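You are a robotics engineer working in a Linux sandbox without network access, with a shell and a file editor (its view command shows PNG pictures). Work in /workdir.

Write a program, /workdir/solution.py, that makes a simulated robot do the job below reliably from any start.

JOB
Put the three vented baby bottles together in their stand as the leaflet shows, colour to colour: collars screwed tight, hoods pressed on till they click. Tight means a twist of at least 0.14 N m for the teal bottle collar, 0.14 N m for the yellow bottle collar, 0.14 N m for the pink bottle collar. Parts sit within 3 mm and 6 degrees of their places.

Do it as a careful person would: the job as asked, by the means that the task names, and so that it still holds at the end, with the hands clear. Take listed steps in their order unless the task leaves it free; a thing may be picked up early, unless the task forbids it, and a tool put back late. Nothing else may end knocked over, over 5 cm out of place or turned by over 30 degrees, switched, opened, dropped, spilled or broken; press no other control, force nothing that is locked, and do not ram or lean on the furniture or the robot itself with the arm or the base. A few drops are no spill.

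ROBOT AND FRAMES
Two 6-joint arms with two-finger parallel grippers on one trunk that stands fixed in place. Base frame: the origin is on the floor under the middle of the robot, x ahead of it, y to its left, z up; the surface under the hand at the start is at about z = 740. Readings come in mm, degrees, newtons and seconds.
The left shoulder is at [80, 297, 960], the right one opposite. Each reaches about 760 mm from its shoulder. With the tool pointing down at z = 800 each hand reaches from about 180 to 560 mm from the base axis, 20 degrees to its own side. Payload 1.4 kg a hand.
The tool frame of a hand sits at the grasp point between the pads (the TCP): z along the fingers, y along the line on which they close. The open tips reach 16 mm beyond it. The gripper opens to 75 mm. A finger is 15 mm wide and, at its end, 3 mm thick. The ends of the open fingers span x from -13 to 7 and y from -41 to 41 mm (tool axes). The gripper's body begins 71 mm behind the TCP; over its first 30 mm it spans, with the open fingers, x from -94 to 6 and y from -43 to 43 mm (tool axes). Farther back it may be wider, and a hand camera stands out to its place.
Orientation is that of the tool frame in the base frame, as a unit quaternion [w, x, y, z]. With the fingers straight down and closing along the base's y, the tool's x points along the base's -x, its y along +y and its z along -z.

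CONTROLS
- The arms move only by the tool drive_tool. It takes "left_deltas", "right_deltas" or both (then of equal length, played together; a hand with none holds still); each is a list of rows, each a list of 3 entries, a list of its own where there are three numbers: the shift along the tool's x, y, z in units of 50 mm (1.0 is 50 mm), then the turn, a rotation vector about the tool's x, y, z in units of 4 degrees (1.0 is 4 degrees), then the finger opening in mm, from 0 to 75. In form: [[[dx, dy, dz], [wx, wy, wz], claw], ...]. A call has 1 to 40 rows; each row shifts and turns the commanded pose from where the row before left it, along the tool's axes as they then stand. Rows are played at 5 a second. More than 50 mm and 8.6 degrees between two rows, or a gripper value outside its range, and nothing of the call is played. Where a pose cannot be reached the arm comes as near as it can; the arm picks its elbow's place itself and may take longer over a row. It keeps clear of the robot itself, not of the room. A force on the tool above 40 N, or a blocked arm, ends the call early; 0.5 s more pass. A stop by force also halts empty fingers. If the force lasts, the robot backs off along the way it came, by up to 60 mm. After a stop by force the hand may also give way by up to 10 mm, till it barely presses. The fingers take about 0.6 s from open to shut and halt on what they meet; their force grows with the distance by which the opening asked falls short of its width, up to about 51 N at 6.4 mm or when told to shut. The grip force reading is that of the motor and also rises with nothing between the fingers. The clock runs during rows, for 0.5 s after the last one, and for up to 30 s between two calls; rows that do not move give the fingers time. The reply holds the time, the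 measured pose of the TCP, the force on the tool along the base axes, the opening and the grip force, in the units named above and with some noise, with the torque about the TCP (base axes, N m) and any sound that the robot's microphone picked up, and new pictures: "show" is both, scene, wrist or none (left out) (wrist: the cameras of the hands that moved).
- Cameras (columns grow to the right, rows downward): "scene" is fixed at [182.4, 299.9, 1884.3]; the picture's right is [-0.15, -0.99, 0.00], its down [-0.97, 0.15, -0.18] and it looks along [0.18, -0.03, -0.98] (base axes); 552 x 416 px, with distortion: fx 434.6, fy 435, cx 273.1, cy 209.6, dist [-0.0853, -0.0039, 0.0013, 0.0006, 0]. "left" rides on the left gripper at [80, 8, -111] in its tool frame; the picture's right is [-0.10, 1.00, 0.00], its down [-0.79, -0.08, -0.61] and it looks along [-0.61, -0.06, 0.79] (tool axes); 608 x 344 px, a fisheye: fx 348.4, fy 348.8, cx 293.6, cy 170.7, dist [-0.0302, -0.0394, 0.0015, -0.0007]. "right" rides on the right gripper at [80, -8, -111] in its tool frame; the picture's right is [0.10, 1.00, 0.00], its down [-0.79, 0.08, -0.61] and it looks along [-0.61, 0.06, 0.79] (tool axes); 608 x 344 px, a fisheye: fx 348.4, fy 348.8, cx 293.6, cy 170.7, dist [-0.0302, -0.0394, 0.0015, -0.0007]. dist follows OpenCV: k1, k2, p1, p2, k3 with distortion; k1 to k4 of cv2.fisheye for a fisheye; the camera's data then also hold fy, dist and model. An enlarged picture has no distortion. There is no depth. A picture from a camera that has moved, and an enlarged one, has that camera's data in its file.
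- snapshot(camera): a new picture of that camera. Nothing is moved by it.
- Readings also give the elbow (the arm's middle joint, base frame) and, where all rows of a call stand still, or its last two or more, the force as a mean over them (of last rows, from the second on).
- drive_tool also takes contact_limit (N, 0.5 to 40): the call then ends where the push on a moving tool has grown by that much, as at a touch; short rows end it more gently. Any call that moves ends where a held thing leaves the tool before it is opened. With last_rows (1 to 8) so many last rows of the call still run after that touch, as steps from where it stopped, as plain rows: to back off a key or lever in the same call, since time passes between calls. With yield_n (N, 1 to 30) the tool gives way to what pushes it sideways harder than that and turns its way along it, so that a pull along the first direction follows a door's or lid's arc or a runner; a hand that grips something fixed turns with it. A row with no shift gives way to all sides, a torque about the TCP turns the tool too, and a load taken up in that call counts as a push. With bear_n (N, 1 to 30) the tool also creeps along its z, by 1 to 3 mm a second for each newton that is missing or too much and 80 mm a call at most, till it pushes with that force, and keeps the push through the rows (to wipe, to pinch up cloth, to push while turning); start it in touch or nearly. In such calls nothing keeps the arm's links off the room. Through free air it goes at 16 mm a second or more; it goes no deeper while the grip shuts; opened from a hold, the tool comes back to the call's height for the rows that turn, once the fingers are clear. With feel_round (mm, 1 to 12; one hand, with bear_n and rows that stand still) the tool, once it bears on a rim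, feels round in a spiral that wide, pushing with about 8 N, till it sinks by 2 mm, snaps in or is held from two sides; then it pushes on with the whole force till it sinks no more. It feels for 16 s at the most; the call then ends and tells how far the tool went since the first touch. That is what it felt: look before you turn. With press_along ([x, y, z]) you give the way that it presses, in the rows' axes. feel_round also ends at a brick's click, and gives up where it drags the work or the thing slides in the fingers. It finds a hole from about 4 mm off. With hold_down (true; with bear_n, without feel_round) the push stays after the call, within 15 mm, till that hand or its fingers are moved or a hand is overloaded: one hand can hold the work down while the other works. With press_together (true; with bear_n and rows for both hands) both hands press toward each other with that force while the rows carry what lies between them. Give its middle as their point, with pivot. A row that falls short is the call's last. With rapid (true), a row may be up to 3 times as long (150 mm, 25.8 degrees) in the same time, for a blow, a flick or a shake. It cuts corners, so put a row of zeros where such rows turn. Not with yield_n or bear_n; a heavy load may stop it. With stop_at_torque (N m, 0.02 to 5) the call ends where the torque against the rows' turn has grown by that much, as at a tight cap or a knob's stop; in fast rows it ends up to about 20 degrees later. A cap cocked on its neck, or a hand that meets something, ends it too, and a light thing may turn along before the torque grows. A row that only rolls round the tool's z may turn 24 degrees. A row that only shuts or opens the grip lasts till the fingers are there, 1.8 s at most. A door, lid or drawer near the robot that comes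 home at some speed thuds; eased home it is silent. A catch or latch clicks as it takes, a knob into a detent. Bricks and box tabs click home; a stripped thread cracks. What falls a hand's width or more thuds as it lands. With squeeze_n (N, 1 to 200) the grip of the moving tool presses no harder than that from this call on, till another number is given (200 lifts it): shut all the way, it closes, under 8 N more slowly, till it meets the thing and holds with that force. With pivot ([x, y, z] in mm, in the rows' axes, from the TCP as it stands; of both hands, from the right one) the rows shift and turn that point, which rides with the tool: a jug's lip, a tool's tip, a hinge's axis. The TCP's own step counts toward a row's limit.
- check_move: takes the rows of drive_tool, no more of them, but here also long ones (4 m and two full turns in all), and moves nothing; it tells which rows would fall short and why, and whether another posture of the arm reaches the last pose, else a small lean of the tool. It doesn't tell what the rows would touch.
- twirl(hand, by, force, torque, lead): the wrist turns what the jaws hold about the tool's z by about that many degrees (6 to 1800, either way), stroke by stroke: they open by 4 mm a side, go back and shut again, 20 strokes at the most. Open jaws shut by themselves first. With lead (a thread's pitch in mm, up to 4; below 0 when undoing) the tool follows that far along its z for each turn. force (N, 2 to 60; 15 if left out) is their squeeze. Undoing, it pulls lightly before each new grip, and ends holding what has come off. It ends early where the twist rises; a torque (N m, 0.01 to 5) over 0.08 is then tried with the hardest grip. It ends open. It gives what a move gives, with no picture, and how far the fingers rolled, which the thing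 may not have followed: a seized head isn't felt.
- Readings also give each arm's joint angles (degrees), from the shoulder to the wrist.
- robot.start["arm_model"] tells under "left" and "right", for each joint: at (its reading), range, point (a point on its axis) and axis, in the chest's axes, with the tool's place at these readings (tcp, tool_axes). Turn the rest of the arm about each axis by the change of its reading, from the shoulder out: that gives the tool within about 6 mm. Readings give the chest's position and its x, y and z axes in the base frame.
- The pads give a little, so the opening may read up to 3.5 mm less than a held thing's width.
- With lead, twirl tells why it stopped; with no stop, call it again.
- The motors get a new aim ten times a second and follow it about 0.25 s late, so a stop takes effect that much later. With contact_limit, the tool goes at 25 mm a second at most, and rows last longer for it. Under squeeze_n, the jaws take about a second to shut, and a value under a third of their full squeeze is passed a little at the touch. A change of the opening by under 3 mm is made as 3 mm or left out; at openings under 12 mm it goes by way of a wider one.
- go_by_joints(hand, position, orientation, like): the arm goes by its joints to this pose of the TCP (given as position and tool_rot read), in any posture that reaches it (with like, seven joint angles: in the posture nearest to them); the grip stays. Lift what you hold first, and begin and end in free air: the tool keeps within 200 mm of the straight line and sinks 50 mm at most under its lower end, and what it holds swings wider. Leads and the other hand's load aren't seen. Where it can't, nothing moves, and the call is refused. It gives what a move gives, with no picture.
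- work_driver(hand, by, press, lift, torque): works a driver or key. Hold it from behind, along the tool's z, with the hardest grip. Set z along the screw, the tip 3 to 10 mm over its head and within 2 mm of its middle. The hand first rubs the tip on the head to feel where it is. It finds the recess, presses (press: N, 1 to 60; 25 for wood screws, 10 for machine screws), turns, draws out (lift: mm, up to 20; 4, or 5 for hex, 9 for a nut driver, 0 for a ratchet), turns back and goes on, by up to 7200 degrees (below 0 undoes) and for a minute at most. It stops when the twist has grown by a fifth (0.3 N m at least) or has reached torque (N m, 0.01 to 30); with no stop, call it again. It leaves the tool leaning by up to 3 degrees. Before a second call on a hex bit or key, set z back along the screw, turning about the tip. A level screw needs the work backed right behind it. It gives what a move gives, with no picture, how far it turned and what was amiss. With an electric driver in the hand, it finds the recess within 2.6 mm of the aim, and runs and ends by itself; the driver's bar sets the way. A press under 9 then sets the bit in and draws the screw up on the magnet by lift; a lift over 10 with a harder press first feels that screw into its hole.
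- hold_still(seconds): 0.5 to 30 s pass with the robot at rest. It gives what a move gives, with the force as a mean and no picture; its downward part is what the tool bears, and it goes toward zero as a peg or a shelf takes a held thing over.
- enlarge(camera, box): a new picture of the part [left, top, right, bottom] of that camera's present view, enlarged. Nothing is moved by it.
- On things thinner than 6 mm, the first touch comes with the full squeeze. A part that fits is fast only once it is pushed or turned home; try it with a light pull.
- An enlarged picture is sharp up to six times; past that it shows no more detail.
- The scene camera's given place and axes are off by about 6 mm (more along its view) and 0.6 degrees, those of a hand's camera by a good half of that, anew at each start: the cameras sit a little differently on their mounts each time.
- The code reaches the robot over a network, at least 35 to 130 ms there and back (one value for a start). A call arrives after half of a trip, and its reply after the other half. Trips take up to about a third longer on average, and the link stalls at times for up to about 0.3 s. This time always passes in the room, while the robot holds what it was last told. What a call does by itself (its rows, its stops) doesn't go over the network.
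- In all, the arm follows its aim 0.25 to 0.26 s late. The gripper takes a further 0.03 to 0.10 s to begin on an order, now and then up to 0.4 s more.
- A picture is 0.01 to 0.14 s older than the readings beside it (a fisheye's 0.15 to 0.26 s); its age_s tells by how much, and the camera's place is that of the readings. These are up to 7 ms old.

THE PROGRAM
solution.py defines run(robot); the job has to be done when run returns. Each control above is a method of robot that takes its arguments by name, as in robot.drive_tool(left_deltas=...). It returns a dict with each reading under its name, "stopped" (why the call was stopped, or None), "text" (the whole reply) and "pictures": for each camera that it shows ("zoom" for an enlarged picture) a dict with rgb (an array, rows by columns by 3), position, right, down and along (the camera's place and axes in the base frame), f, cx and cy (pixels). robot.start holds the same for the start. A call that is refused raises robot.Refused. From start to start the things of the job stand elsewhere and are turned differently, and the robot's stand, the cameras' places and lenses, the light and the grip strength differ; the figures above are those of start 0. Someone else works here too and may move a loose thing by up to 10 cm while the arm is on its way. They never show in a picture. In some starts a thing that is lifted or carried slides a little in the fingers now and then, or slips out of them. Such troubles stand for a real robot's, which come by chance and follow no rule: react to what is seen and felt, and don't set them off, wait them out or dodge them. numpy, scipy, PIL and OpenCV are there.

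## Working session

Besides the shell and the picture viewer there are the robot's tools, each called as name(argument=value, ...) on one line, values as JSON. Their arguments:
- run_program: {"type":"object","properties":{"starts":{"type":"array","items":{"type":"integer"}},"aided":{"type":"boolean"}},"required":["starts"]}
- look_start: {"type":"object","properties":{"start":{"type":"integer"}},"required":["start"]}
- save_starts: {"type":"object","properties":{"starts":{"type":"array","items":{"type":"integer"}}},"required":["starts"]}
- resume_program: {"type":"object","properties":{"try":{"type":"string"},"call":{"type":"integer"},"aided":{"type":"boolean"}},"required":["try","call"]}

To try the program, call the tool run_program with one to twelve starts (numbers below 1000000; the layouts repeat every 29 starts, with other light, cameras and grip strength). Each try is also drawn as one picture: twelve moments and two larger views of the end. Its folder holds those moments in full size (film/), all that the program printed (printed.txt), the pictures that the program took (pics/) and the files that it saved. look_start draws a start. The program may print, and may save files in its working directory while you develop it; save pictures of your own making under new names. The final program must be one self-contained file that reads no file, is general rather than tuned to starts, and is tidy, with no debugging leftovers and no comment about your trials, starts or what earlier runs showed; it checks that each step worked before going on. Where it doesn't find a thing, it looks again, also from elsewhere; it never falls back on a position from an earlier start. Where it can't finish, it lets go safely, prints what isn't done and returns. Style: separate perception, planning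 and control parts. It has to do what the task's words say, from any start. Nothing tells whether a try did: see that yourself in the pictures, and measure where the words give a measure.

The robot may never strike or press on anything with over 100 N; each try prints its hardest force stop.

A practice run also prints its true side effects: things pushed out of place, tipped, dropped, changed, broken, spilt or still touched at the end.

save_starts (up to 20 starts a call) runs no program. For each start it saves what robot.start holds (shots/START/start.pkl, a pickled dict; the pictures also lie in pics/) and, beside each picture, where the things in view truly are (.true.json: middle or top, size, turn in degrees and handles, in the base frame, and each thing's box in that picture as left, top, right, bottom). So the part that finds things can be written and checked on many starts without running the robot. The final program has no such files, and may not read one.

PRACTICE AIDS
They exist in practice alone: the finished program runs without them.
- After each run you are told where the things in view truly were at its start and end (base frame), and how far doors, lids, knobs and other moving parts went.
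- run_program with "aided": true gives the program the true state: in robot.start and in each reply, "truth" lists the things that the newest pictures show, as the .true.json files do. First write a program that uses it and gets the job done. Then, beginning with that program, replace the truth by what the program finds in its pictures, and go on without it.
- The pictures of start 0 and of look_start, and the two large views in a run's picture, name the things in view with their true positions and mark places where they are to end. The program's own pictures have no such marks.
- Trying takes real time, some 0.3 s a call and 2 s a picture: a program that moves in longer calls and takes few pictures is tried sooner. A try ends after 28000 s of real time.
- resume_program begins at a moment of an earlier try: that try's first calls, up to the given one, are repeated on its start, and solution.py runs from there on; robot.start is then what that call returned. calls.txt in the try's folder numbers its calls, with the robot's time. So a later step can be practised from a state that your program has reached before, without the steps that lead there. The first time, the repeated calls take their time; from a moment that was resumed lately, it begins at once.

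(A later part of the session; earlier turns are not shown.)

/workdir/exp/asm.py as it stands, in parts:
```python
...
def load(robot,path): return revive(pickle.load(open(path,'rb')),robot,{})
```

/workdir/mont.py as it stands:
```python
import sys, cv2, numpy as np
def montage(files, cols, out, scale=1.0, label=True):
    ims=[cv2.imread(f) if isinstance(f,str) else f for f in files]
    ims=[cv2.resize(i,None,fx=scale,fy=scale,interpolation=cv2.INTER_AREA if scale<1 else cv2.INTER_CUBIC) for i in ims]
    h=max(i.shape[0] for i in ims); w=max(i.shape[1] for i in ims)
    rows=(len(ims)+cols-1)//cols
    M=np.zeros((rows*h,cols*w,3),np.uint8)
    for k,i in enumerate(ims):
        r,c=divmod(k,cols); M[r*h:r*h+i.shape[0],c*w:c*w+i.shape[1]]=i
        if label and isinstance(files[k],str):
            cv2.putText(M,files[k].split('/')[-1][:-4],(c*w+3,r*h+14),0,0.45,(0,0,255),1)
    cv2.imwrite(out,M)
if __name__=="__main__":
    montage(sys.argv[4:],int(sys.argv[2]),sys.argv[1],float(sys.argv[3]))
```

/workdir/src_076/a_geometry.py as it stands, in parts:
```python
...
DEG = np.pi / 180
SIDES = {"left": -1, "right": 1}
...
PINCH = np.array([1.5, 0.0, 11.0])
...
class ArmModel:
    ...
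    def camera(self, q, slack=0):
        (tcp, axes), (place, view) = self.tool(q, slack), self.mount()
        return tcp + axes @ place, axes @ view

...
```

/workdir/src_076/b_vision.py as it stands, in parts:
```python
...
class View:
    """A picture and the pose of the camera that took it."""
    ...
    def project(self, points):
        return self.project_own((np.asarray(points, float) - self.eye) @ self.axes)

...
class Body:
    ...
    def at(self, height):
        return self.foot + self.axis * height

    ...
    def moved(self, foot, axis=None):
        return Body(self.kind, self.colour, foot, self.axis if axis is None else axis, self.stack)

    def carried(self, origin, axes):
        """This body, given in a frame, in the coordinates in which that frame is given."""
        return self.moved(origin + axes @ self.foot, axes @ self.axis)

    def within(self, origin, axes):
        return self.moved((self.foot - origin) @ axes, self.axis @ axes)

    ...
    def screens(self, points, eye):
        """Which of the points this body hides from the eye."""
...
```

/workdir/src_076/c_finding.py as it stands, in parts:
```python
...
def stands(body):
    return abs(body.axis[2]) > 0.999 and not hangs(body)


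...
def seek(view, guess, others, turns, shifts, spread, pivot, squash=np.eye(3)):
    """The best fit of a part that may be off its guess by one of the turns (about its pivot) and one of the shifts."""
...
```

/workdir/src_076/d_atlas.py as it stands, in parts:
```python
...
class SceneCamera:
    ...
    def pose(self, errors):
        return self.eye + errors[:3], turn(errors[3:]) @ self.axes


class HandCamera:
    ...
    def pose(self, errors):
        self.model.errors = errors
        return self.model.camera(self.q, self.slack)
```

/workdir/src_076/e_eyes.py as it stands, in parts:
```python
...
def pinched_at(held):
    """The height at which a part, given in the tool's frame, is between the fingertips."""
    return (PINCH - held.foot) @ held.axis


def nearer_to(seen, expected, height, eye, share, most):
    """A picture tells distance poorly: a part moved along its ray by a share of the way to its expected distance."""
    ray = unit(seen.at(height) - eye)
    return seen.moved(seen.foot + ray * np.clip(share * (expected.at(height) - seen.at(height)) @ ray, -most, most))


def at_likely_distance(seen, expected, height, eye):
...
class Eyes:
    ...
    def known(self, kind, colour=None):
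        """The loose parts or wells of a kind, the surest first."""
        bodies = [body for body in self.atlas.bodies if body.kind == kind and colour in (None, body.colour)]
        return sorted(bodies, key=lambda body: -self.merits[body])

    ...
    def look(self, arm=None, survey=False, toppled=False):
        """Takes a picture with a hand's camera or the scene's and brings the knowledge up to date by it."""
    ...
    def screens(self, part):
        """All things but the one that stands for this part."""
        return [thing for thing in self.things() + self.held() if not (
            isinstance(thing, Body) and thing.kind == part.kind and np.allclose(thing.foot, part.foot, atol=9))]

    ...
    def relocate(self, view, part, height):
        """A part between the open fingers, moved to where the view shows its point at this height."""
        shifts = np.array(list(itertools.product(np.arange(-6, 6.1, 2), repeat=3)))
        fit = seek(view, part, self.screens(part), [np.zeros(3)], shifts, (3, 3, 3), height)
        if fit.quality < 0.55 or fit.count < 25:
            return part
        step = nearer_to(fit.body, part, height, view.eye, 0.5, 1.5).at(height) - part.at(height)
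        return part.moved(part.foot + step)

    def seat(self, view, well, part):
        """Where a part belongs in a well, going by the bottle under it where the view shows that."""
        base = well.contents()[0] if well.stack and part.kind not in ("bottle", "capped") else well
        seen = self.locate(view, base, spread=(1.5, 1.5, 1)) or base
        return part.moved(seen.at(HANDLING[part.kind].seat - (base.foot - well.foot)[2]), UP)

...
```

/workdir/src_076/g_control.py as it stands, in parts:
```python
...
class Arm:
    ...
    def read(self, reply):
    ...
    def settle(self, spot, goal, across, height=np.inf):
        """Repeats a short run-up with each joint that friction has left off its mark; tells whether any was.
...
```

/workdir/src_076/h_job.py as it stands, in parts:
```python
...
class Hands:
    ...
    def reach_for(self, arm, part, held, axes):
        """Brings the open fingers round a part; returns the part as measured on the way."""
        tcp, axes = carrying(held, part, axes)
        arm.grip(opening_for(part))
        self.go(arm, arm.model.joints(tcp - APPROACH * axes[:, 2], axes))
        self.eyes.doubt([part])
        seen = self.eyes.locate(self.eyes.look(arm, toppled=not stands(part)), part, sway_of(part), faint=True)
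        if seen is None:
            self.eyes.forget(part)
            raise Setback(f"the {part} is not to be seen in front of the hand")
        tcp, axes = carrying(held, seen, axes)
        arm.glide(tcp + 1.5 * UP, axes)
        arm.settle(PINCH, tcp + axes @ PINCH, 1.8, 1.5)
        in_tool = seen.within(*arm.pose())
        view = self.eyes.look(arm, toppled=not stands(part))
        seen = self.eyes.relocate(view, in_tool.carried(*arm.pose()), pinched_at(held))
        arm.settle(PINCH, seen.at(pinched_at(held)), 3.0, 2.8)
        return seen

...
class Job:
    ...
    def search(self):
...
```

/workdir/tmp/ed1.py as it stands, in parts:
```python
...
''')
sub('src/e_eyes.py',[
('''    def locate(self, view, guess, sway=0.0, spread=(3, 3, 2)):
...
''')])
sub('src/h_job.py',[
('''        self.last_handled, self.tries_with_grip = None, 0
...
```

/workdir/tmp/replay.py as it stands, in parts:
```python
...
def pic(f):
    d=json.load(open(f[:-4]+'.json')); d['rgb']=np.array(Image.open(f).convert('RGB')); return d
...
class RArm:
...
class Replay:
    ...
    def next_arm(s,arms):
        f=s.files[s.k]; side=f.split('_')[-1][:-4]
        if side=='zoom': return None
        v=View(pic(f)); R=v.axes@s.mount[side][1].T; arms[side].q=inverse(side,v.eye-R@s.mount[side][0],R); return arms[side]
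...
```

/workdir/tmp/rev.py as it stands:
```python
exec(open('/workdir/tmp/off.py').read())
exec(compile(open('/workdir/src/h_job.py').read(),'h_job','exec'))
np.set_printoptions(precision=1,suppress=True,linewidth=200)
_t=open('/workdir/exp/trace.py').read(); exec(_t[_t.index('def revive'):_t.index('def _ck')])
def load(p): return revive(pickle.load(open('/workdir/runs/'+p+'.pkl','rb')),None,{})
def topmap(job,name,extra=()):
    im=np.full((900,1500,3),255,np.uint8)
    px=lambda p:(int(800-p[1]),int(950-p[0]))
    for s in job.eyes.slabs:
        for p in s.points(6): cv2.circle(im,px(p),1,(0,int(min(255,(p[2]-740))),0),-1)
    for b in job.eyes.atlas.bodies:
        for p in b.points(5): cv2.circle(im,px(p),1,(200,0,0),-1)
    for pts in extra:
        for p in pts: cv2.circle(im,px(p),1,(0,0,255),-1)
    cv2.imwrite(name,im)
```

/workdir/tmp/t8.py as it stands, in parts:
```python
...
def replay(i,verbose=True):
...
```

View /workdir/tmp/m.png

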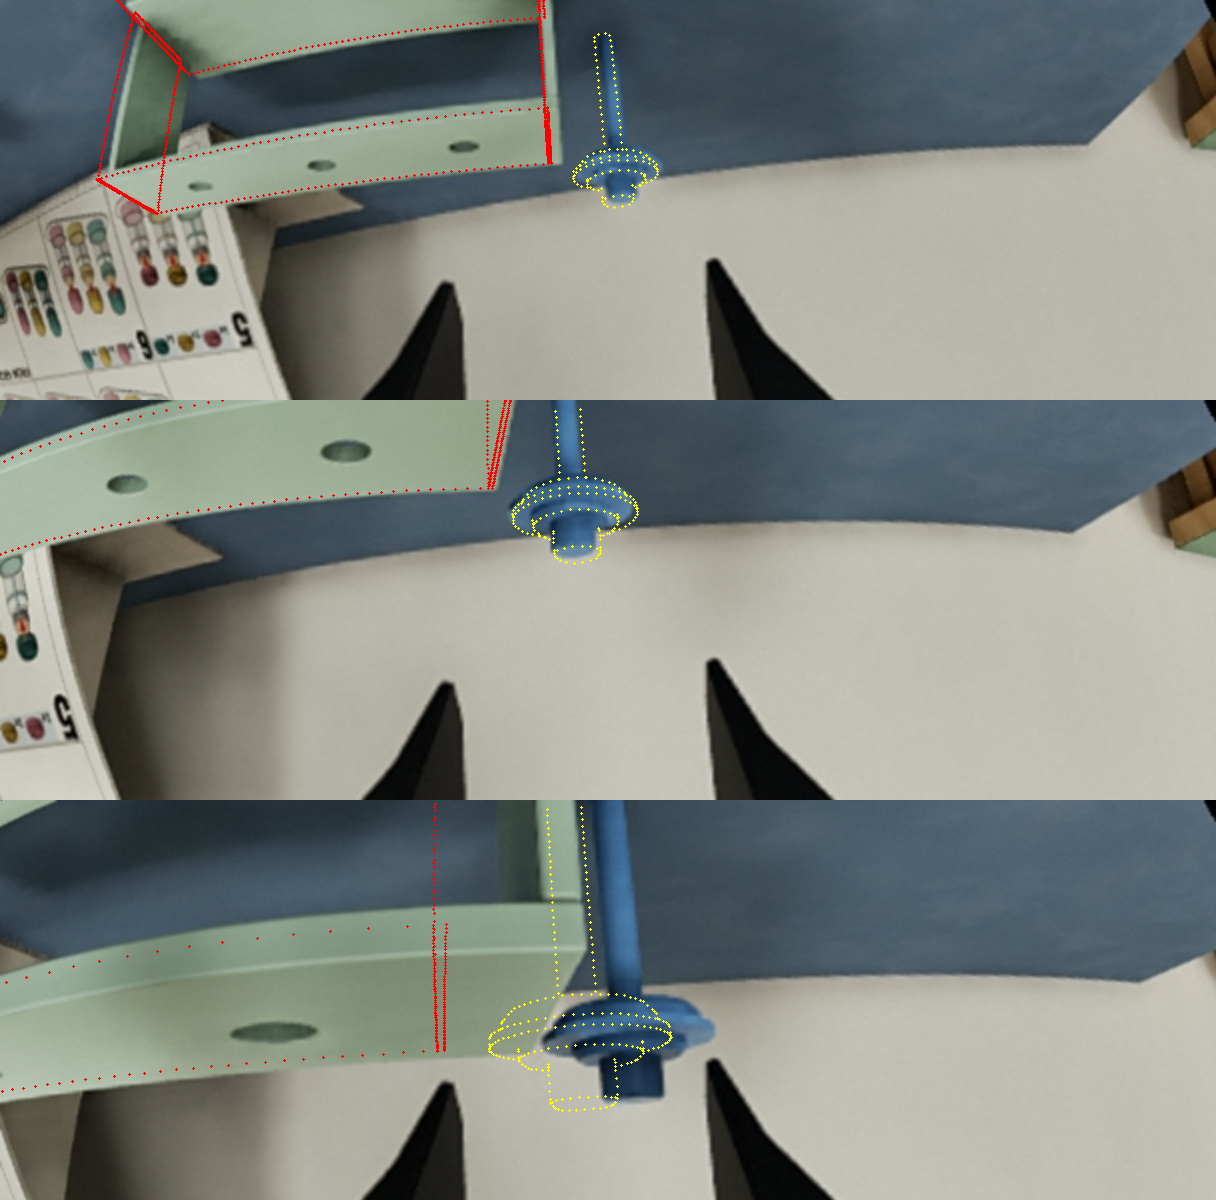

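```bash
cd /workdir && cat > tmp/g2.py <<'EOF'
import re,glob,numpy as np
rows=[]
for f in sorted(glob.glob('runs/0[4-7]*/log.txt')):
    for l in open(f):
        m=re.search(r'#(\d+).*reloc (\w+) q([\d.]+) n(\d+) ray/side/up \[(.*?)\] elbow (\d+) ?(UNUSED)?',l)
        if m: rows.append((f.split('/')[1],int(m[1]),m[2],float(m[3]),int(m[4]),np.array(m[5].split(),float),int(m[6]),bool(m[7])))
print(len(rows))
for lo,hi in ((0,50),(50,60),(60,70),(70,90),(90,120),(120,180)):
    r=[x for x in rows if lo<=x[6]<hi]; u=[x for x in r if not x[7]]; d=np.array([x[5] for x in u])
    print(lo,hi,len(r),'unused',len(r)-len(u),d.mean(0).round(1),d.std(0).round(1),np.abs(d).max(0))
for x in rows:
    if x[6]<56 or (not x[7] and abs(x[5][1])>3.5): print(x)
print('unused:',[(x[0],x[1],x[2],x[3],x[4],x[6]) for x in rows if x[7]])
EOF
python3 tmp/g2.py | cut -c1-3500; sed -n 60,200p src/a_geometry.py
```

```text
1128
0 50 58 unused 7 [1.3 0.1 0.4] [1.9 0.8 1. ] [6.3 3.2 3.4]
50 60 105 unused 3 [ 0.5  0.  -0.1] [0.8 0.8 0.6] [2.3 2.7 3.1]
60 70 179 unused 4 [ 0.5  0.  -0.1] [0.8 0.9 0.5] [3.2 3.2 2.4]
70 90 246 unused 0 [ 0.4 -0.1 -0.2] [0.8 0.6 0.4] [3.4 1.7 1.5]
90 120 306 unused 3 [ 0.3 -0.  -0.2] [0.7 0.6 0.4] [2.3 2.  1.3]
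120 180 234 unused 9 [ 0.3  0.1 -0.1] [0.7 0.6 0.6] [2.6 2.4 6.2]
('045_start181', 274, 'collar', 0.8, 160, array([-0.6,  2. , -0.2]), 55, False)
('045_start181', 481, 'collar', 0.75, 145, array([-0.1, -0.2,  0.7]), 45, False)
('045_start237', 95, 'bottle', 0.6, 182, array([ 0.6, -0.2,  0.2]), 51, False)
('045_start237', 773, 'hood', 0.91, 136, array([ 0.2, -0.9, -1.6]), 55, False)
('045_start301', 319, 'collar', 0.76, 119, array([1.4, 1.3, 1.3]), 55, False)
('045_start301', 483, 'collar', 0.82, 143, array([-0.1,  1. ,  0.1]), 51, False)
('045_start301', 777, 'hood', 0.88, 124, array([ 2.1,  1. , -0.2]), 47, False)
('045_start362', 39, 'bottle', 0.89, 253, array([ 0.2, -0.1, -0.7]), 55, False)
('045_start362', 279, 'collar', 0.61, 159, array([-0.6, -0.4,  0.4]), 49, False)
('045_start395', 341, 'collar', 0.89, 126, array([0.6, 1.1, 0.3]), 48, False)
('045_start395', 585, 'collar', 0.7, 56, array([1.9, 0. , 0.1]), 45, False)
('045_start395', 682, 'collar', 0.83, 130, array([-0.2, -0.5, -0.5]), 37, False)
('045_start395', 875, 'hood', 0.88, 129, array([ 1.5, -0.1, -0.4]), 44, False)
('045_start395', 911, 'hood', 0.87, 108, array([6.3, 1.1, 1.2]), 26, False)
('045_start395', 945, 'hood', 0.91, 106, array([1.3, 0.2, 0.2]), 52, False)
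('045_start89', 502, 'collar', 0.68, 154, array([3.9, 1.7, 3.4]), 38, False)
('046_start181', 972, 'hood', 0.89, 131, array([2.9, 0.9, 0.6]), 41, False)
('047_start269', 265, 'teat', 0.88, 127, array([ 1.1, -1.1,  0. ]), 48, False)
('047_start395', 366, 'collar', 0.87, 132, array([-0. ,  0.2,  0.2]), 47, False)
('047_start395', 619, 'collar', 0.67, 86, array([ 1.9, -0.2,  0. ]), 36, False)
('047_start395', 677, 'collar', 0.8, 131, array([0.3, 0.2, 1.1]), 40, False)
('047_start395', 817, 'hood', 0.84, 131, array([ 2.1, -0.4,  0.2]), 42, False)
('047_start395', 851, 'hood', 0.88, 116, array([ 1.6, -0.2, -0.2]), 46, False)
('047_start395', 884, 'hood', 0.93, 108, array([ 0.9, -0.1, -0.5]), 53, False)
('047_start435', 160, 'vent', 0.79, 69, array([ 0.8, -0.4, -0.8]), 45, False)
('047_start435', 643, 'hood', 0.92, 90, array([ 1.6,  0.2, -0.7]), 34, False)
('047_start441', 248, 'teat', 0.83, 81, array([ 3.3, -0.6,  0.3]), 39, False)
('047_start441', 395, 'collar', 0.81, 166, array([ 0.1, -0.1,  0.9]), 46, False)
('047_start474', 543, 'collar', 0.84, 159, array([ 0.2, -0.5,  0. ]), 48, False)
('047_start474', 673, 'hood', 0.86, 125, array([ 2.7, -1. , -1.1]), 47, False)
('047_start506', 165, 'vent', 0.79, 176, array([ 0.8,  0.2, -0.7]), 55, False)
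('047_start538', 337, 'collar', 0.83, 142, array([-0.5, -0.1,  0.1]), 44, False)
('047_start568', 86, 'bottle', 0.82, 248, array([0.5, 0.6, 0.1]), 53, False)
('047_start568', 163, 'vent', 0.69, 75, array([ 1.4,  1.2, -0.2]), 54, False)
('047_start568', 212, 'teat', 0.88, 133, array([-0.6, -0.8, -3.1]), 55, False)
('047_start568', 239, 'teat', 0.82, 123, array([ 0.7, -0.7,  0.9]), 44, False)
('047_start568', 619, 'hood', 0.81, 115, array([ 1.2, -0.2, -0.2]), 38, False)
('053_start20', 328, 'collar', 0.83, 133, array([-0.1, -0.1, -0.6]), 55, False)
('053_start20', 701, 'hood', 0.72, 130, array([ 1. ,  0.7, -0.2]), 38, False)
('053_start21', 166, 'vent', 0.8, 128, array([ 3.1, -0.3,  0.3]), 41, False)
('053_start21', 274, 'collar', 0.78, 156, array([-0.6, -1.6, -0.3]), 54, False)
('053_start21', 301, 'collar', 0.79, 136, array([0.6, 0.3, 0. ]), 52, False)
('053_start21', 567, 'collar', 0.51, 178, array([-0.3,  1.7,  0.1]), 33, True)
('053_start21', 745, 'hood', 0.63, 124, array([1.9, 1.2, 0.7]), 51, False)
('053_start24', 173, 'vent', 0.27, 126, array([-8.4,  7.4, -1.5]), 42, True)
('053_start24', 648, 'hood', 0.92, 140, array([ 1.4, -0.8, -0.4]), 52, False)
('053_start24', 708, 'hood', 0.83, 137, array([ 0.8,  0.5, -0.2]), 41, False)
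('053_start25', 180, 'vent', 0.75, 78, array([ 0.7, -0.2, -0.4]), 47, False)
('053_start25', 510, 'collar', 0.7, 37, array([ 0.5, -1.1,  0.3]), 36, False)
('053_start27', 287, 'collar', 0.9, 135, array([0.4, 0.2, 0.2]), 53, False)
('055_start25', 651, 'hood', 0.66, 140, array([ 1.1, -0.2, -0.4]), 53, False)
('056_start21', 503, 'collar', 0.72, 157, array([-0.9,  1. ,  0.5]), 39, False)
('056_start21', 682, 'hood', 0.57, 124, array([1.8, 0.5, 0.5]), 51, False)
('056_start21', 738, 'hood', 0.88, 132, array([-2.3,  0.3,  0.8]), 39, False)
('058_start624', 600, 'hood', 0.94, 126, array([ 0.9,  0.5, -0.4]), 52, False)
('058_start657', 62, 'bottle', 0.43, 133, array([1.2, 0.1, 0.1]), 54, True)
('058_start657', 90, 'bottle', 0.69, 161, array([-1. , -1.2,  0.2]), 51, False)
('058_start657', 327, 'collar', 0.73, 140, array([ 0.4, -0. ,  1.6]), 53, False)
('058_start657', 447, 'collar', 0.87, 159, array([-0. , -0.1, -0.2]), 53, False)
('058_start657', 477, 'collar', 0.84, 139, array([-0. , -0.5, -0.4]), 54, False)
('058_start657', 744, 'hood', 0.86, 135, array([0.2, 0.4, 0.1]), 49, False)
('058_start698', 232, 'teat', 0.8, 123, array([3.8, 0.2, 2.8]), 43, False)
('058_start698', 479, 'collar', 0.67, 164, array([ 0. , -0.3,  0.8]), 54, False)
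('058_start728', 187, 'vent', 0.66, 172, array([4.6, 3.2, 2. ]), 46, False)
('058_start728', 300, 'collar', 0.89, 153, array([0.1, 1.7, 0.4]), 53, False)
('058_start728', 324, 'collar', 0.83, 124, array([-0. ,  0.2,  0.5]), 46, False)
('058_start728', 559, 'collar', 0.78, 65, array([-1.1, -1.3, -0.1]), 53, False)
('058_start728', 682, 'hood', 0.88, 125, array([ 1.7, -0.7, -0.3]), 48, False)
('058_start758', 145, 'vent', 0.68, 179, array([ 0.8, -0.7, -0.1]), 53, False)
('058_start758', 627, 'hood', 0.71, 118, array([ 4.4, -0.1,  0.2]), 35, False)
('058_start789', 250, 'teat', 0.91, 67, array([ 2.9, -0.2, -0.2]), 38, False)
('058_start789', 405, 'collar', 0.77, 150, array([ 0.3, -0.2,  0.3]), 47, False)
('058_start830', 373, 'collar', 0.79, 137, array([-1.8,  3. , -1.6]), 48, False)
('058_start830', 639, 'collar', 0.77, 102, array([ 1.3, -0.5,  3.4]), 42, False)
('058_start830', 702, 'collar', 0.73, 136, array([-4.7,  0.6,  2.5]), 37, False)
('058_start830', 882, 'hood', 0.96, 118, array([-0.3,  1. , -2. ]), 52, False)
('059_start1022', 38, 'bottle', 0.72, 173, array([ 0.3, -0.5,  0.7]), 53, False)
('059_start1022', 686, 'hood', 0.87, 141, array([1.8, 0.8, 0. ]), 41, False)
('059_start1052', 297, 'teat', 0.76, 116, array([ 2.9, -0.1,  0.7]), 48, False)
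('059_start1082', 145, 'vent', 0.77, 132, array([ 1.1,  0.6, -0.2]), 55, False)
('059_start1082', 169, 'vent', 0.72, 156, array([ 0.9,  1. , -0.5]), 55, False)
('059_start1113', 244, 'teat', 0.83, 127, array([ 1.8, -0.1,  0. ]), 43, False)
('059_start1113', 303, 'collar', 0.77, 126, array([-0.5,  0.8,  0.8]), 51, False)
('059_start1113', 554, 'collar', 0.71, 132, array([ 1.4, -0. ,  0.4]), 51, False)
('059_start891', 172, 'vent', 0.88, 133, array([ 2.7, -0.2,  0.9]), 42, False)
('059_start891', 387, 'collar', 0.86, 158, array([-0.7,  0.3, -0.4]), 54, False)
('059_start891', 410, 'collar', 0.8, 137, array([ 0.6,  0.2, -0.1]), 52, False)
('059_start891', 500, 'collar', 0.55, 182, array([-0.8, -0.2,  0.7]), 34, False)
('059_start891', 659, 'hood', 0.64, 122, array([-0.2, -0.3, -0. ]), 47, False)
('059_start891', 712, 'hood', 0.8, 124, array([ 0.9, -0.1, -0.5]), 44, False)
('059_start924', 165, 'vent', 0.54, 82, array([ 1.6, -0.5, -0.5]), 51, True)
('059_start924', 521, 'collar', 0.81, 17, array([ 0.5, -0.4,  0.9]), 37, True)
('059_start924', 622, 'hood', 0.78, 129, array([ 1.5,  0.4, -0.3]), 52, False)
('059_start991', 93, 'bottle', 0.65, 186, array([ 1. , -0.1,  0.2]), 51, False)
('064_start1199', 820, 'hood', 0.92, 122, array([ 0.7, -0.2, -1.3]), 51, False)
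('064_start50023', 291, 'collar', 0.86, 136, array([ 0.9, -0.3, -0.6]), 53, False)
('064_start61234', 674, 'hood', 0.93, 128, array([ 1.3, -1.8, -0.3]), 52, False)
('064_start72345', 66, 'bottle', 0.74, 160, array([1. , 1.2, 0.5]), 53, False)
('064_start72345', 93, 'bottle', 0.5, 126, array([-0.3,  0.1,  0.5]), 52, True)
('064_start72345', 350, 'collar', 0.83, 142, array([-0.6, -0.6, -0.1]), 54, False)
('064_start72345', 464, 'collar', 0.85, 152, array([ 0.6, -0.8,  0.3]), 54, False)
('064_start72345', 498, 'collar', 0.79, 135, array([ 0.2, -0.4, -0.6]), 55, False)
('064_start72345', 786, 'hood', 0.82, 127, array([ 0.2,  0.7, -0.3]), 51, False)
('064_start777001', 143, 'vent', 0.73, 183, array([ 1.2, -1. ,  0.6]), 53, False)
('064_start777001', 583, 'hood', 0.89, 151, array([ 1. ,  2.7, -0.4]), 55, False)
('064_start777001', 617, 'hood', 0.85, 126, array([ 4.1, -0.1,  0.7]), 35, False)
('064_start94567', 289, 'collar', 0.84, 135, array([ 1.6,  0.3, -0.2]), 53, False)
('068_start777001', 270, 'collar', 0.1, 167, array([-0.2,  0.7, -1.8]), 38, True)
('069_start777001', 273, 'collar', 0.09, 163, array([-0.2, -0.1, -1.5]), 37, True)
('073_start215059', 183, 'vent', 0.41, 134, array([7.8, 8. , 0.9]), 49, True)
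('077_start318328', 172, 'vent', 0.21, 187, array([-3.7,  1. ,  0.1]), 48, True)
unused: [('045_start301', 750, 'hood', 0.06, 137, 69), ('045_start362', 89, 'bottle', 0.49, 185, 65), ('046_start181', 665, 'teat', 0.0, 0, 117), ('046_start181', 768, 'collar', 0.31, 105, 130), ('047_start538', 723, 'hood', 0.46, 134, 152), ('053_start21', 567, 'collar', 0.51, 178, 33), ('053_start23', 160, 'vent', 0.52, 153, 144), ('053_start24', 173, 'vent', 0.27, 126, 42), ('053_start26', 398, 'collar', 0.01, 164, 135), ('054_start26', 649, 'hood', 0.5, 137, 152), ('058_start657', 62, 'bottle', 0.43, 133, 54), ('058_start668', 319, 'teat', 0.43, 180, 114), ('058_start668', 574, 'collar', 0.48, 161, 154), ('059_start924', 165, 'vent', 0.54, 82, 51), ('059_start924', 521, 'collar', 0.81, 17, 37), ('059_start954', 246, 'teat', 0.55, 133, 144), ('059_start991', 728, 'hood', 0.5, 140, 154), ('064_start1230', 265, 'collar', 0.0, 157, 67), ('064_start61234', 270, 'teat', 0.44, 132, 106), ('064_start72345', 93, 'bottle', 0.5, 126, 52), ('064_start83456', 164, 'vent', 0.48, 153, 144), ('067_start777001', 273, 'collar', 0.0, 0, 66), ('068_start777001', 270, 'collar', 0.1, 167, 38), ('069_start777001', 273, 'collar', 0.09, 163, 37), ('073_start215059', 183, 'vent', 0.41, 134, 49), ('077_start318328', 172, 'vent', 0.21, 187, 48)]
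def swing(a, b):
    """The shortest rotation that takes direction a to direction b."""
    return turn(unit(np.cross(a, b) + [1e-9, 0, 0]) * angle_between(a, b))


def angle_between(a, b):
    return np.arctan2(np.linalg.norm(np.cross(a, b)), np.dot(a, b))


def heading(azimuth):
    return rot_z(azimuth)[..., 0]


def flat_distance(a, b):
    return float(np.hypot(a[0] - b[0], a[1] - b[1]))


def tool_axes(azimuth, lean):
    """The tool with its jaws closing level and its fingers leaning from plumb toward the azimuth."""
    return rot_z(azimuth) @ rot_y(-lean) @ POINTING_DOWN


def arm_base(side):
    return np.array([60.0, -300.0 * SIDES[side], 960.0])


def link_axes(q):
    """The axes of the link between the pitch joint and the wrist point."""
    return rot_z(q[..., 0]) @ rot_y(q[..., 1:4].sum(-1) - np.pi)


def skeleton(side, q):
    """Shoulder, elbow, pitch joint, wrist point, TCP and tool axes of the ideal arm."""
    link, q = link_axes(q), np.moveaxis(q, -1, 0)
    plane = rot_z(q[0])
    shoulder = arm_base(side) + plane[..., 0] * 20
    elbow = shoulder + (plane @ rot_y(q[1]))[..., 2] * UPPER_ARM
    pitch_joint = elbow + plane @ rot_y(q[1] + q[2] - np.pi / 2) @ FOREARM
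    wrist = pitch_joint - link[..., 2] * WRIST_LINK
    axes = link @ rot_x(-q[4]) @ rot_z(-q[5]) @ POINTING_DOWN
    return shoulder, elbow, pitch_joint, wrist, wrist + axes @ WRIST_TO_TCP, axes


def forward(side, q):
    return skeleton(side, q)[4:]


def inverse(side, tcp, axes):
    """Joint angles of the ideal arm with its elbow up; not a number beyond its reach."""
    wrist = tcp - axes @ WRIST_TO_TCP - arm_base(side)
    azimuth = np.arctan2(wrist[..., 1], wrist[..., 0])
    hand = rot_z(-azimuth) @ axes @ POINTING_DOWN
    pitch, sway = np.arctan2(hand[..., 0, 2], hand[..., 2, 2]), np.arcsin(np.clip(hand[..., 1, 2], -1, 1))
    rolled = rot_x(sway) @ rot_y(-pitch) @ hand
    out = np.hypot(wrist[..., 0], wrist[..., 1]) + np.sin(pitch) * WRIST_LINK - 20
    up = wrist[..., 2] + np.cos(pitch) * WRIST_LINK
    cosine = (UPPER_ARM ** 2 + out ** 2 + up ** 2 - FOREARM @ FOREARM) / (2 * UPPER_ARM * np.hypot(out, up))
    shoulder = np.arctan2(out, up) - np.arccos(np.where(np.abs(cosine) < 1, cosine, np.nan))
    forearm = np.arctan2(np.cos(shoulder) * UPPER_ARM - up, out - np.sin(shoulder) * UPPER_ARM)
    elbow = forearm + np.arctan2(FOREARM[2], FOREARM[0]) + np.pi / 2 - shoulder
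    return np.stack([azimuth, shoulder, elbow, pitch + np.pi - shoulder - elbow, sway,
                     -np.arctan2(rolled[..., 1, 0], rolled[..., 0, 0])], -1)


def freedom(q):
    """How far the joint nearest to one of its limits is from it; negative where there are no such angles."""
    return np.nan_to_num(np.minimum(q - JOINT_LOW, JOINT_HIGH - q).min(-1), nan=-1)


def jacobian(side, q, point=None):
    """How a point riding with the tool (rows 0-2) and the tool's turn (rows 3-5) follow the joints."""
    shoulder, elbow, pitch_joint, wrist, tcp, axes = skeleton(side, q)
    across = rot_z(q[0])[:, 1]
    joint_axes = np.array([UP, across, across, across, -link_axes(q)[:, 0], axes[:, 2]])
    pivots = np.array([arm_base(side), shoulder, elbow, pitch_joint, wrist, wrist])
    return np.vstack([np.cross(joint_axes, (tcp if point is None else point) - pivots).T, joint_axes.T])


def weight_torques(side, q):
    """Roughly the torque (N m) with which the arm's own weight loads each joint."""
    shoulder, elbow, pitch_joint, wrist, _, axes = skeleton(side, q)
    masses = np.array([1.5, 1.0, 0.45, 1.1])
    centres = np.stack([(shoulder + elbow) / 2, (elbow + pitch_joint) / 2, wrist, wrist + 70 * axes[..., 2]], -2)
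    plane, torques = rot_z(q[..., 0]), np.zeros(q.shape)
    for k, pivot in enumerate((shoulder, elbow, pitch_joint)):
        torques[..., k + 1] = ((centres[..., k:, :] - pivot[..., None, :]) @ plane)[..., 0] @ masses[k:]
    torques[..., 4] = -70 * masses[3] * np.sin(q[..., 4]) * np.cos(q[..., 1:4].sum(-1) - np.pi)
    return torques * 9.81e-3


class ArmModel:
    """Where an arm and its camera truly are for given motor readings.

    The errors: 6 joint offsets, 4 flexes under weight, 6 plays, the base's shift (3) and tilt (2),
    and the camera mount's shift (3) and turn (3).
    """

    OFFSET, FLEX, PLAY = slice(0, 6), slice(6, 10), slice(10, 16)
    SHIFT, TILT, MOUNT = slice(16, 19), slice(19, 21), slice(21, 27)
    EXPECTED = np.r_[np.zeros(6), np.array([0, 0, 0.25, 1.4]) * DEG,
                     np.array([0.11, 0.08, 0.02, 0.04, 0.18, 0.07]) * DEG, 0, 0, 0, 0, -0.8 * DEG, np.zeros(6)]
    SPREAD = np.r_[np.array([1.5, 1.5, 1.5, 3, 3, 3, 0.06, 0.1, 0.4, 0.8]) * DEG, np.full(6, 0.06 * DEG),
                   12, 12, 5, 0.7 * DEG, 0.7 * DEG, 4, 3, 4, np.full(3, 0.4 * DEG)]

    def __init__(self, side, errors=None):
        self.side = side
        self.errors = self.EXPECTED.copy() if errors is None else errors
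        s = SIDES[side]
        u, _, v = np.linalg.svd(np.array([[0.098 * s, 0.995, 0], [-0.787, 0.078 * s, -0.612],
                                          [-0.609, 0.06 * s, 0.791]]).T)
        self.nominal_mount = np.array([80.5, -8.0 * s, -111.0]), u @ v

    def bend(self, q, slack):
        e = self.errors
        return e[self.OFFSET] + np.r_[0, e[self.FLEX], 0] * weight_torques(self.side, q) - e[self.PLAY] * slack

    def mount(self):
        e = self.errors[self.MOUNT]
        return self.nominal_mount[0] + e[:3], turn(e[3:]) @ self.nominal_mount[1]

    def shift(self, q):
        """The base's shift as it shows at the hand: along a stretched arm only so much of it does."""
        along = (rot_z(q[..., 0]) @ rot_y(q[..., 1] + q[..., 2] / 2 - 7 * DEG))[..., 2]
        outward, most = along @ self.errors[self.SHIFT], 39 * np.sin(q[..., 2] / 2 - 9 * DEG)
        return self.errors[self.SHIFT] + along * (np.clip(outward, -most, most) - outward)[..., None]

    def tool(self, q, slack=0):
        tcp, axes = forward(self.side, q + self.bend(q, slack))
        base, tilt = arm_base(self.side), turn(np.r_[self.errors[self.TILT], 0])
        return base + self.shift(q) + (tcp - base) @ tilt.T, tilt @ axes

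    def camera(self, q, slack=0):
        (tcp, axes), (place, view) = self.tool(q, slack), self.mount()
        return tcp + axes @ place, axes @ view

    def joints(self, tcp, axes, slack=0):
        """The readings at which the tool truly has this pose."""
        base, tilt, q = arm_base(self.side), turn(np.r_[self.errors[self.TILT], 0]), JOINT_HIGH
        for _ in range(3):
            q = inverse(self.side, base + (tcp - base - self.shift(q)) @ tilt, tilt.T @ axes)
        return q - self.bend(q - self.errors[self.OFFSET], slack)
```

```bash
cd /workdir && grep -n -A32 "^def seek" src/*.py | cut -d- -f3- ; grep -n -A50 "^class Fit" src/b_vision.py | cut -d- -f2-
```

```text
src/c_finding.py:238:def seek(view, guess, others, turns, shifts, spread, pivot, squash=np.eye(3)):
    """The best fit of a part that may be off its guess by one of the turns (about its pivot) and one of the shifts."""
    def fitted(body):
        return Fit(view, body, others, spread, 4 * DEG, pivot=pivot, squash=squash)

    best, guesses = fitted(guess), []
    if best.quality < 0.75:
        for vector in turns:
            axis = turn(vector) @ guess.axis
            turned = guess.moved(guess.at(pivot) - pivot * axis, axis)
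            edges = Edges.of(view, turned, others, 8, squash=squash)
            if len(edges) >= 10:
                merits = edges.evidence(view, view.project(edges.points + shifts[:, None]))
                guesses.append((merits.max(), turned.moved(turned.foot + shifts[merits.argmax()])))
    for _, body in sorted(guesses, key=lambda pair: -pair[0])[:4]:
        best = max(best, fitted(body), key=lambda fit: fit.quality + 0.1 * (fit is best))
    return best


def clash(a, b):
    """Whether two parts would take up the same room."""
    spans = [np.array([body.at(h) for h in np.linspace(0.2, 0.8, 4) * body.shape.height]) for body in (a, b)]
    nearest = np.linalg.norm((spans[0][:, None] - spans[1])[..., :2], axis=2).min()
    return nearest < 0.7 * max(a.shape.radius, b.shape.radius) + 6


def overlap_in(view, a, b):
    """Whether two parts would cover much the same pixels of a view."""
    heads = [view.project(body.at(75) if body.kind == "vent" else body.middle()) for body in (a, b)]
    return np.linalg.norm(heads[0] - heads[1]) * view.pixel_size(a.foot) < max(a.shape.radius, b.shape.radius)


def has_support(body, slabs):
290:class Fit:
    """A body fitted to a view. quality is the share of its outline that the picture bears out."""

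    def __init__(self, view, guess, others=(), spread=(3, 3, 3), sway=0.0, reaches=(5, 3, 2, 1.5), pivot=None,
                 squash=np.eye(3)):
        self.body, self.quality, self.count, self.shown = guess.moved(guess.foot), 0.0, 0, 0.0
        prior, total = np.diag(1 / np.r_[spread, np.full(3, max(sway, 1e-5))] ** 2), np.zeros(6)
        pivot = guess.shape.height / 2 if pivot is None else pivot
        for reach in reaches:
            edges = Edges.of(view, self.body, others, squash=squash)
            if edges.outline.sum() < 8:
                return
            offsets, weights = edges.match(view, reach)
            pull, centre = view.pull(edges.points, edges.across), self.body.at(pivot)
            design = np.hstack([pull, np.cross(edges.points - centre, pull)])
            step, self.information = robust_step(design, offsets, weights * np.where(edges.outline, 1, 0.4),
                                                 reach / 3, prior, -total)
            total += step
            axis = turn(step[3:]) @ self.body.axis
            self.body = guess.moved(centre + step[:3] - axis * pivot, axis)
        agrees = (np.abs(offsets - design @ step) < 0.8) * np.minimum(2 * weights, 1)
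        self.count, self.quality = int(edges.outline.sum()), float(agrees[edges.outline].mean())
        self.shown = self.count / Edges.of(view, self.body, unscreened=True).outline.sum()

    def scatter(self, view):
        """The covariance of the fitted middle: what the edges leave open plus what the shape may be off."""
        ray = self.body.middle() - view.eye
        return (np.linalg.inv(self.information[:3, :3] + 1e-3 * np.eye(3)) / self.quality ** 2
                + np.outer(ray, ray) * 0.008 ** 2 + np.eye(3) * (0.15 + 0.3 * view.pixel_size(view.eye + ray)) ** 2)


def mosaic(tiles):
    """One picture put together from enlarged pictures of the same camera."""
    f = min(tile["f"] for tile in tiles)
    corners = np.array([(np.array(corner) - [tile["cx"], tile["cy"]]) * f / tile["f"] for tile in tiles
                        for corner in ((0, 0), tile["rgb"].shape[1::-1])])
    centre, size = -corners.min(0), np.ptp(corners, axis=0).astype(int)
    rgb = np.zeros((size[1], size[0], 3), np.uint8)
    for tile in tiles:
        scale = f / tile["f"]
        warp = np.c_[np.eye(2) * scale, centre - np.array([tile["cx"], tile["cy"]]) * scale]
        cv2.warpAffine(tile["rgb"], warp, tuple(size), rgb, cv2.INTER_LINEAR, cv2.BORDER_TRANSPARENT)
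    return dict(tiles[0], rgb=rgb, f=f, cx=centre[0], cy=centre[1])


FINGER_OUTLINE = np.array([(7, 23.8, -50.9), (6.8, 16.6, -32.7), (6.9, 10.1, -17.7), (6.6, 7.5, -10.4),
                           (6.7, 2.9, 15.3), (7, 1.8, 15.9), (6, 0, 16.1), (-4.3, 0, 15.9), (-17.6, 0, 1),
                           (-37.4, 1.4, -20.7)])
FINGER_PIECES = [np.array(corners, float) for corners in (
    [(7, 0, 16), (7, 2.8, 16), (-4.3, 0, 16), (7, 7.5, -10), (-27, 0, -10), (7, 0, -10)],
    [(7, 7.5, -10), (-27, 0, -10), (7, 0, -10), (7, 27, -56), (7, 0, -56), (-66, 0, -50)],
```

```bash
cd /workdir && cat > tmp/g3.py <<'EOF'
exec(open('/workdir/tmp/replay.py').read())
run='077_start318328'; job=load(run+'/ck0164'); E=job.eyes; P=job.planner
R=Replay(run); m=P.arms['left'].model
print('errors',m.errors[:16]/DEG,m.errors[16:19],m.errors[19:21]/DEG)
arms={s:RArm(s,P.arms[s].model) for s in SIDES}
for k,corner in zip((-3,-2,-1),((1088,143),(1073,132),(1141,182))):
    R.k=len(R.files)+k; a=R.next_arm(arms); d=pic(R.files[R.k]); v=View(d); raw=v.eye.copy(); v.eye,v.axes=m.camera(a.q,a.slack)
    g=np.stack(np.meshgrid(np.arange(600,1200,2.),np.arange(500,1200,2.),[740.]),-1).reshape(-1,3)
    e=np.linalg.norm(v.project(g)-np.array(corner)/2,axis=1); c=g[e.argmin()]; r=c-v.eye
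    print(k,'corner',c,'bearing',np.arctan2(r[1],r[0])/DEG,'raw eye',raw,'model eye',v.eye,{x:d[x] for x in d if 'age' in x})
    vent=E.known('vent')[0]
    for span,step in ((6,2),(14,2),(15,2.5),(15,3)):
        import time; t=time.time()
        shifts=np.array(list(itertools.product(np.arange(-span,span+.1,step),repeat=3)))
        f=seek(v,vent,E.screens(vent),[np.zeros(3)],shifts,(3,3,3),88)
        f2=seek(v,vent,[],[np.zeros(3)],shifts,(3,3,3),88)
        print('   ',span,step,'q%.2f n%d'%(f.quality,f.count),f.body.at(88)-vent.at(88),f.body.axis/DEG,'| unscreened q%.2f n%d'%(f2.quality,f2.count),f2.body.at(88)-vent.at(88),f2.body.axis/DEG,'%.2fs'%(time.time()-t))
j2=load(run+'/ck0177'); print((j2.planner.arms['left'].model.errors-m.errors)[:6]/DEG,[b.foot for b in j2.eyes.known('vent')])
EOF
python3 tmp/g3.py; python3 mont.py tmp/m.png 2 1.3 runs/077_start318328/v0166.jpg runs/077_start318328/v0169.jpg runs/077_start318328/v0172.jpg; grep -A3 "#173" runs/053_start24/log.txt
```

```text
errors [ 1.  -0.2  0.1  4.3  2.4 -0.4  0.   0.1  0.5  0.9  0.2  0.1  0.   0.   0.1  0. ] [11.2 -1.1 -3.7] [-0.  -0.7]
-3 corner [928. 794. 740.] bearing 32.95657898808437 raw eye [438.7 474.9 933. ] model eye [431.5 472.1 922.9] {'age_s': 0.167}
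    6 2 q0.77 n100 [-0.1  1.7 -1.9] [-1.2  0.6 57.3] | unscreened q0.77 n100 [-0.1  1.7 -1.9] [-1.2  0.6 57.3] 0.04s
    14 2 q0.77 n100 [-0.1  1.7 -1.9] [-1.2  0.6 57.3] | unscreened q0.77 n100 [-0.1  1.7 -1.9] [-1.2  0.6 57.3] 0.03s
    15 2.5 q0.77 n100 [-0.1  1.7 -1.9] [-1.2  0.6 57.3] | unscreened q0.77 n100 [-0.1  1.7 -1.9] [-1.2  0.6 57.3] 0.03s
    15 3 q0.77 n100 [-0.1  1.7 -1.9] [-1.2  0.6 57.3] | unscreened q0.77 n100 [-0.1  1.7 -1.9] [-1.2  0.6 57.3] 0.03s
-2 corner [930. 786. 740.] bearing 40.858126829085215 raw eye [529.7 432.8 903.5] model eye [522.4 433.5 893.1] {'age_s': 0.168}
    6 2 q0.78 n113 [ 1.3 -1.5 -2.6] [-1.   0.2 57.3] | unscreened q0.78 n113 [ 1.3 -1.5 -2.6] [-1.   0.2 57.3] 0.04s
    14 2 q0.78 n113 [ 1.3 -1.5 -2.6] [-1.   0.2 57.3] | unscreened q0.78 n113 [ 1.3 -1.5 -2.6] [-1.   0.2 57.3] 0.04s
    15 2.5 q0.78 n113 [ 1.3 -1.5 -2.6] [-1.   0.2 57.3] | unscreened q0.78 n113 [ 1.3 -1.5 -2.6] [-1.   0.2 57.3] 0.04s
    15 3 q0.78 n113 [ 1.3 -1.5 -2.6] [-1.   0.2 57.3] | unscreened q0.78 n113 [ 1.3 -1.5 -2.6] [-1.   0.2 57.3] 0.04s
-1 corner [936. 804. 740.] bearing 46.28299141435036 raw eye [587.1 429.6 852.7] model eye [580.  431.7 842. ] {'age_s': 0.183}
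    6 2 q0.22 n201 [-4.  -1.4  0.4] [ 4.5 -0.  57.1] | unscreened q0.22 n201 [-4.  -1.4  0.4] [ 4.5 -0.  57.1] 0.13s
    14 2 q0.87 n177 [10.2 10.2 -2. ] [-0.2  0.2 57.3] | unscreened q0.87 n177 [10.2 10.2 -2. ] [-0.2  0.2 57.3] 0.31s
    15 2.5 q0.86 n176 [10.6 10.2 -2.1] [-0.2  0.2 57.3] | unscreened q0.86 n176 [10.6 10.2 -2.1] [-0.2  0.2 57.3] 0.22s
    15 3 q0.85 n174 [11.  10.2 -2.2] [-0.2  0.1 57.3] | unscreened q0.85 n174 [11.  10.2 -2.2] [-0.2  0.1 57.3] 0.17s
[-0. -0.  0. -0.  0.  0.] [array([723.3, 424. , 739.9])]
#173 366s   reloc vent q0.27 n126 ray/side/up [-8.4  7.4 -1.5] elbow 42 UNUSED
#175 371s   gap 12.9 crept [-0.1 -0.5  0.1]
#176 373s  INSERT left teal well@[340.5 116.5 739.9]
#178 379s   held q [28 36 35 32 36] d [0. 0. 0.] ang 0.0 FAILED
```

View /workdir/tmp/m.png

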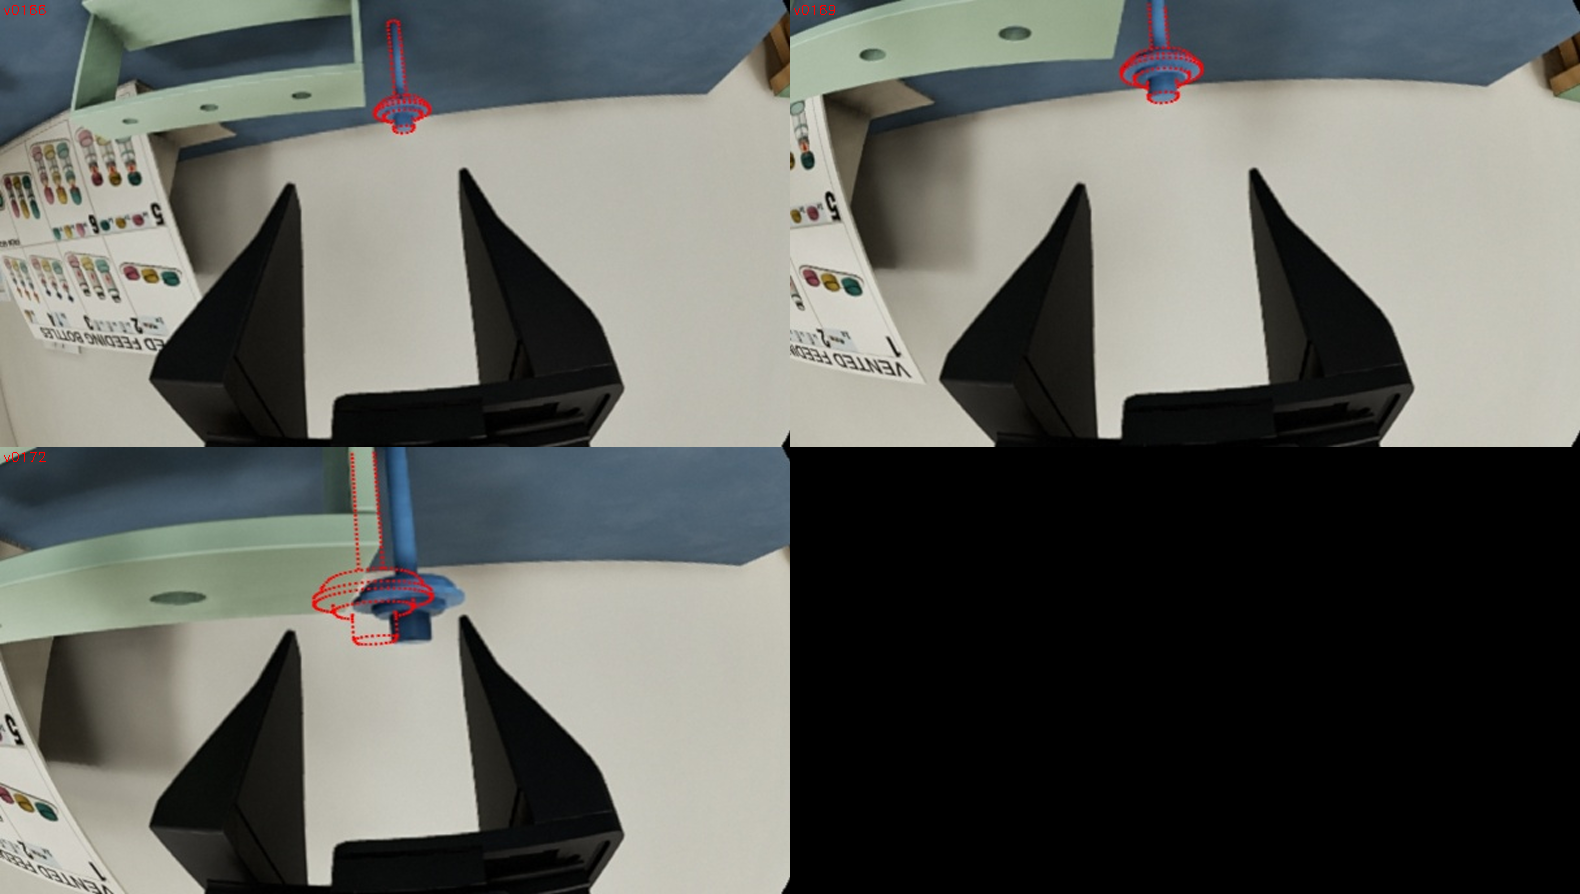

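```bash
cd /workdir && python3 - <<'EOF'
import re
p='src/e_eyes.py'; s=open(p).read()
old=s[s.index('        shifts = np.array(list(itertools.product(np.arange(-6, 6.1, 2), repeat=3)))'):s.index('    def seat(self, view, well, part):')]
new='''        for steps, needed in ((range(-6, 7, 2), 0.55), (range(-15, 16, 3), 0.68)):
            shifts = np.array(list(itertools.product(steps, repeat=3)))
            fit = seek(view, part, self.screens(part), [np.zeros(3)], shifts, (3, 3, 3), height)
            if fit.quality >= needed and fit.count >= 25:
                step = nearer_to(fit.body, part, height, view.eye, 0.5, 1.5).at(height) - part.at(height)
                return part.moved(part.foot + step)
        return part

'''
s=s.replace(old,new).replace('np.allclose(thing.foot, part.foot, atol=9)','np.allclose(thing.foot, part.foot, atol=20)')
open(p,'w').write(s)
p='src/h_job.py'; s=open(p).read()
old=s[s.index('        in_tool = seen.within(*arm.pose())'):s.index('        return seen\n\n    def close_on')]
new='''        for _ in range(3):
            in_tool = seen.within(*arm.pose())
            view = self.eyes.look(arm, toppled=not stands(part))
            expected = in_tool.carried(*arm.pose())
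            seen = self.eyes.relocate(view, expected, pinched_at(held))
            arm.settle(PINCH, seen.at(pinched_at(held)), 3.0, 2.8)
            if np.linalg.norm(seen.foot - expected.foot) < 5:
                break
'''
s=s.replace(old,new); open(p,'w').write(s)
EOF
echo "STOP_SETBACKS=1; STOP_AT='teat'; RESUME='/workdir/runs/077_start318328/ck0164.pkl'" > exp/options.py && ./dev.sh
```

```text
built 2613
```

resume_program(try="077_start318328", call=164, aided=true)

```text
start 318328: the program ran to its end; ended at 366 s after 20 calls; force stops 0; side effects: none; picture: runs/078_start318328/film.png
truly, at the start (base frame, mm): bottle stand middle [421.0, 103.0, 756.0], turned -5.0 degrees; teal vented bottle middle [476.0, 573.0, 794.0], turned -157.0 degrees; vent tube middle [733.0, 425.0, 783.0], turned 113.0 degrees; latex teat middle [423.0, -29.0, 760.0], turned -16.0 degrees; yellow vented bottle middle [386.0, 232.0, 794.0], turned -164.0 degrees; vent tube middle [481.0, 224.0, 783.0], turned 50.0 degrees; latex teat middle [297.0, -119.0, 760.0], turned 69.0 degrees; pink vented bottle middle [477.0, 336.0, 794.0], turned -109.0 degrees; vent tube middle [441.0, 497.0, 783.0], turned 78.0 degrees; latex teat middle [375.0, -98.0, 760.0], turned 26.0 degrees; teal bottle collar middle [598.0, -196.0, 750.0], turned 80.0 degrees; teal teat hood middle [685.0, -298.0, 762.0], turned -87.0 degrees; yellow bottle collar middle [576.0, -121.0, 750.0], turned -13.0 degrees; yellow teat hood middle [590.0, -347.0, 762.0], turned 144.0 degrees; pink bottle collar middle [422.0, -322.0, 750.0], turned -51.0 degrees; pink teat hood middle [438.0, -190.0, 762.0], turned 84.0 degrees
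truly, at the end (base frame, mm): bottle stand middle [421.0, 103.0, 756.0], turned -5.0 degrees; teal vented bottle middle [342.0, 109.0, 802.0], turned 163.0 degrees; vent tube middle [716.0, 435.0, 752.0], turned 77.0 degrees; latex teat middle [423.0, -29.0, 760.0], turned -16.0 degrees; yellow vented bottle middle [422.0, 103.0, 802.0], turned -154.0 degrees; vent tube middle [502.0, 96.0, 827.0], turned 34.0 degrees; latex teat middle [297.0, -119.0, 760.0], turned 69.0 degrees; pink vented bottle middle [501.0, 96.0, 802.0], turned -136.0 degrees; vent tube middle [422.0, 103.0, 827.0], turned 25.0 degrees; latex teat middle [375.0, -98.0, 760.0], turned 26.0 degrees; teal bottle collar middle [598.0, -196.0, 750.0], turned 80.0 degrees; teal teat hood middle [685.0, -298.0, 762.0], turned -87.0 degrees; yellow bottle collar middle [576.0, -121.0, 750.0], turned -13.0 degrees; yellow teat hood middle [590.0, -347.0, 762.0], turned 144.0 degrees; pink bottle collar middle [422.0, -322.0, 750.0], turned -51.0 degrees; pink teat hood middle [438.0, -190.0, 762.0], turned 84.0 degrees
Trying again: the fingers missed the vent and stopped 0 mm apart.
Not done: teal vent, teal teat, yellow teat, pink teat, teal collar, yellow collar, pink collar, teal hood, yellow hood, pink hood.
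```

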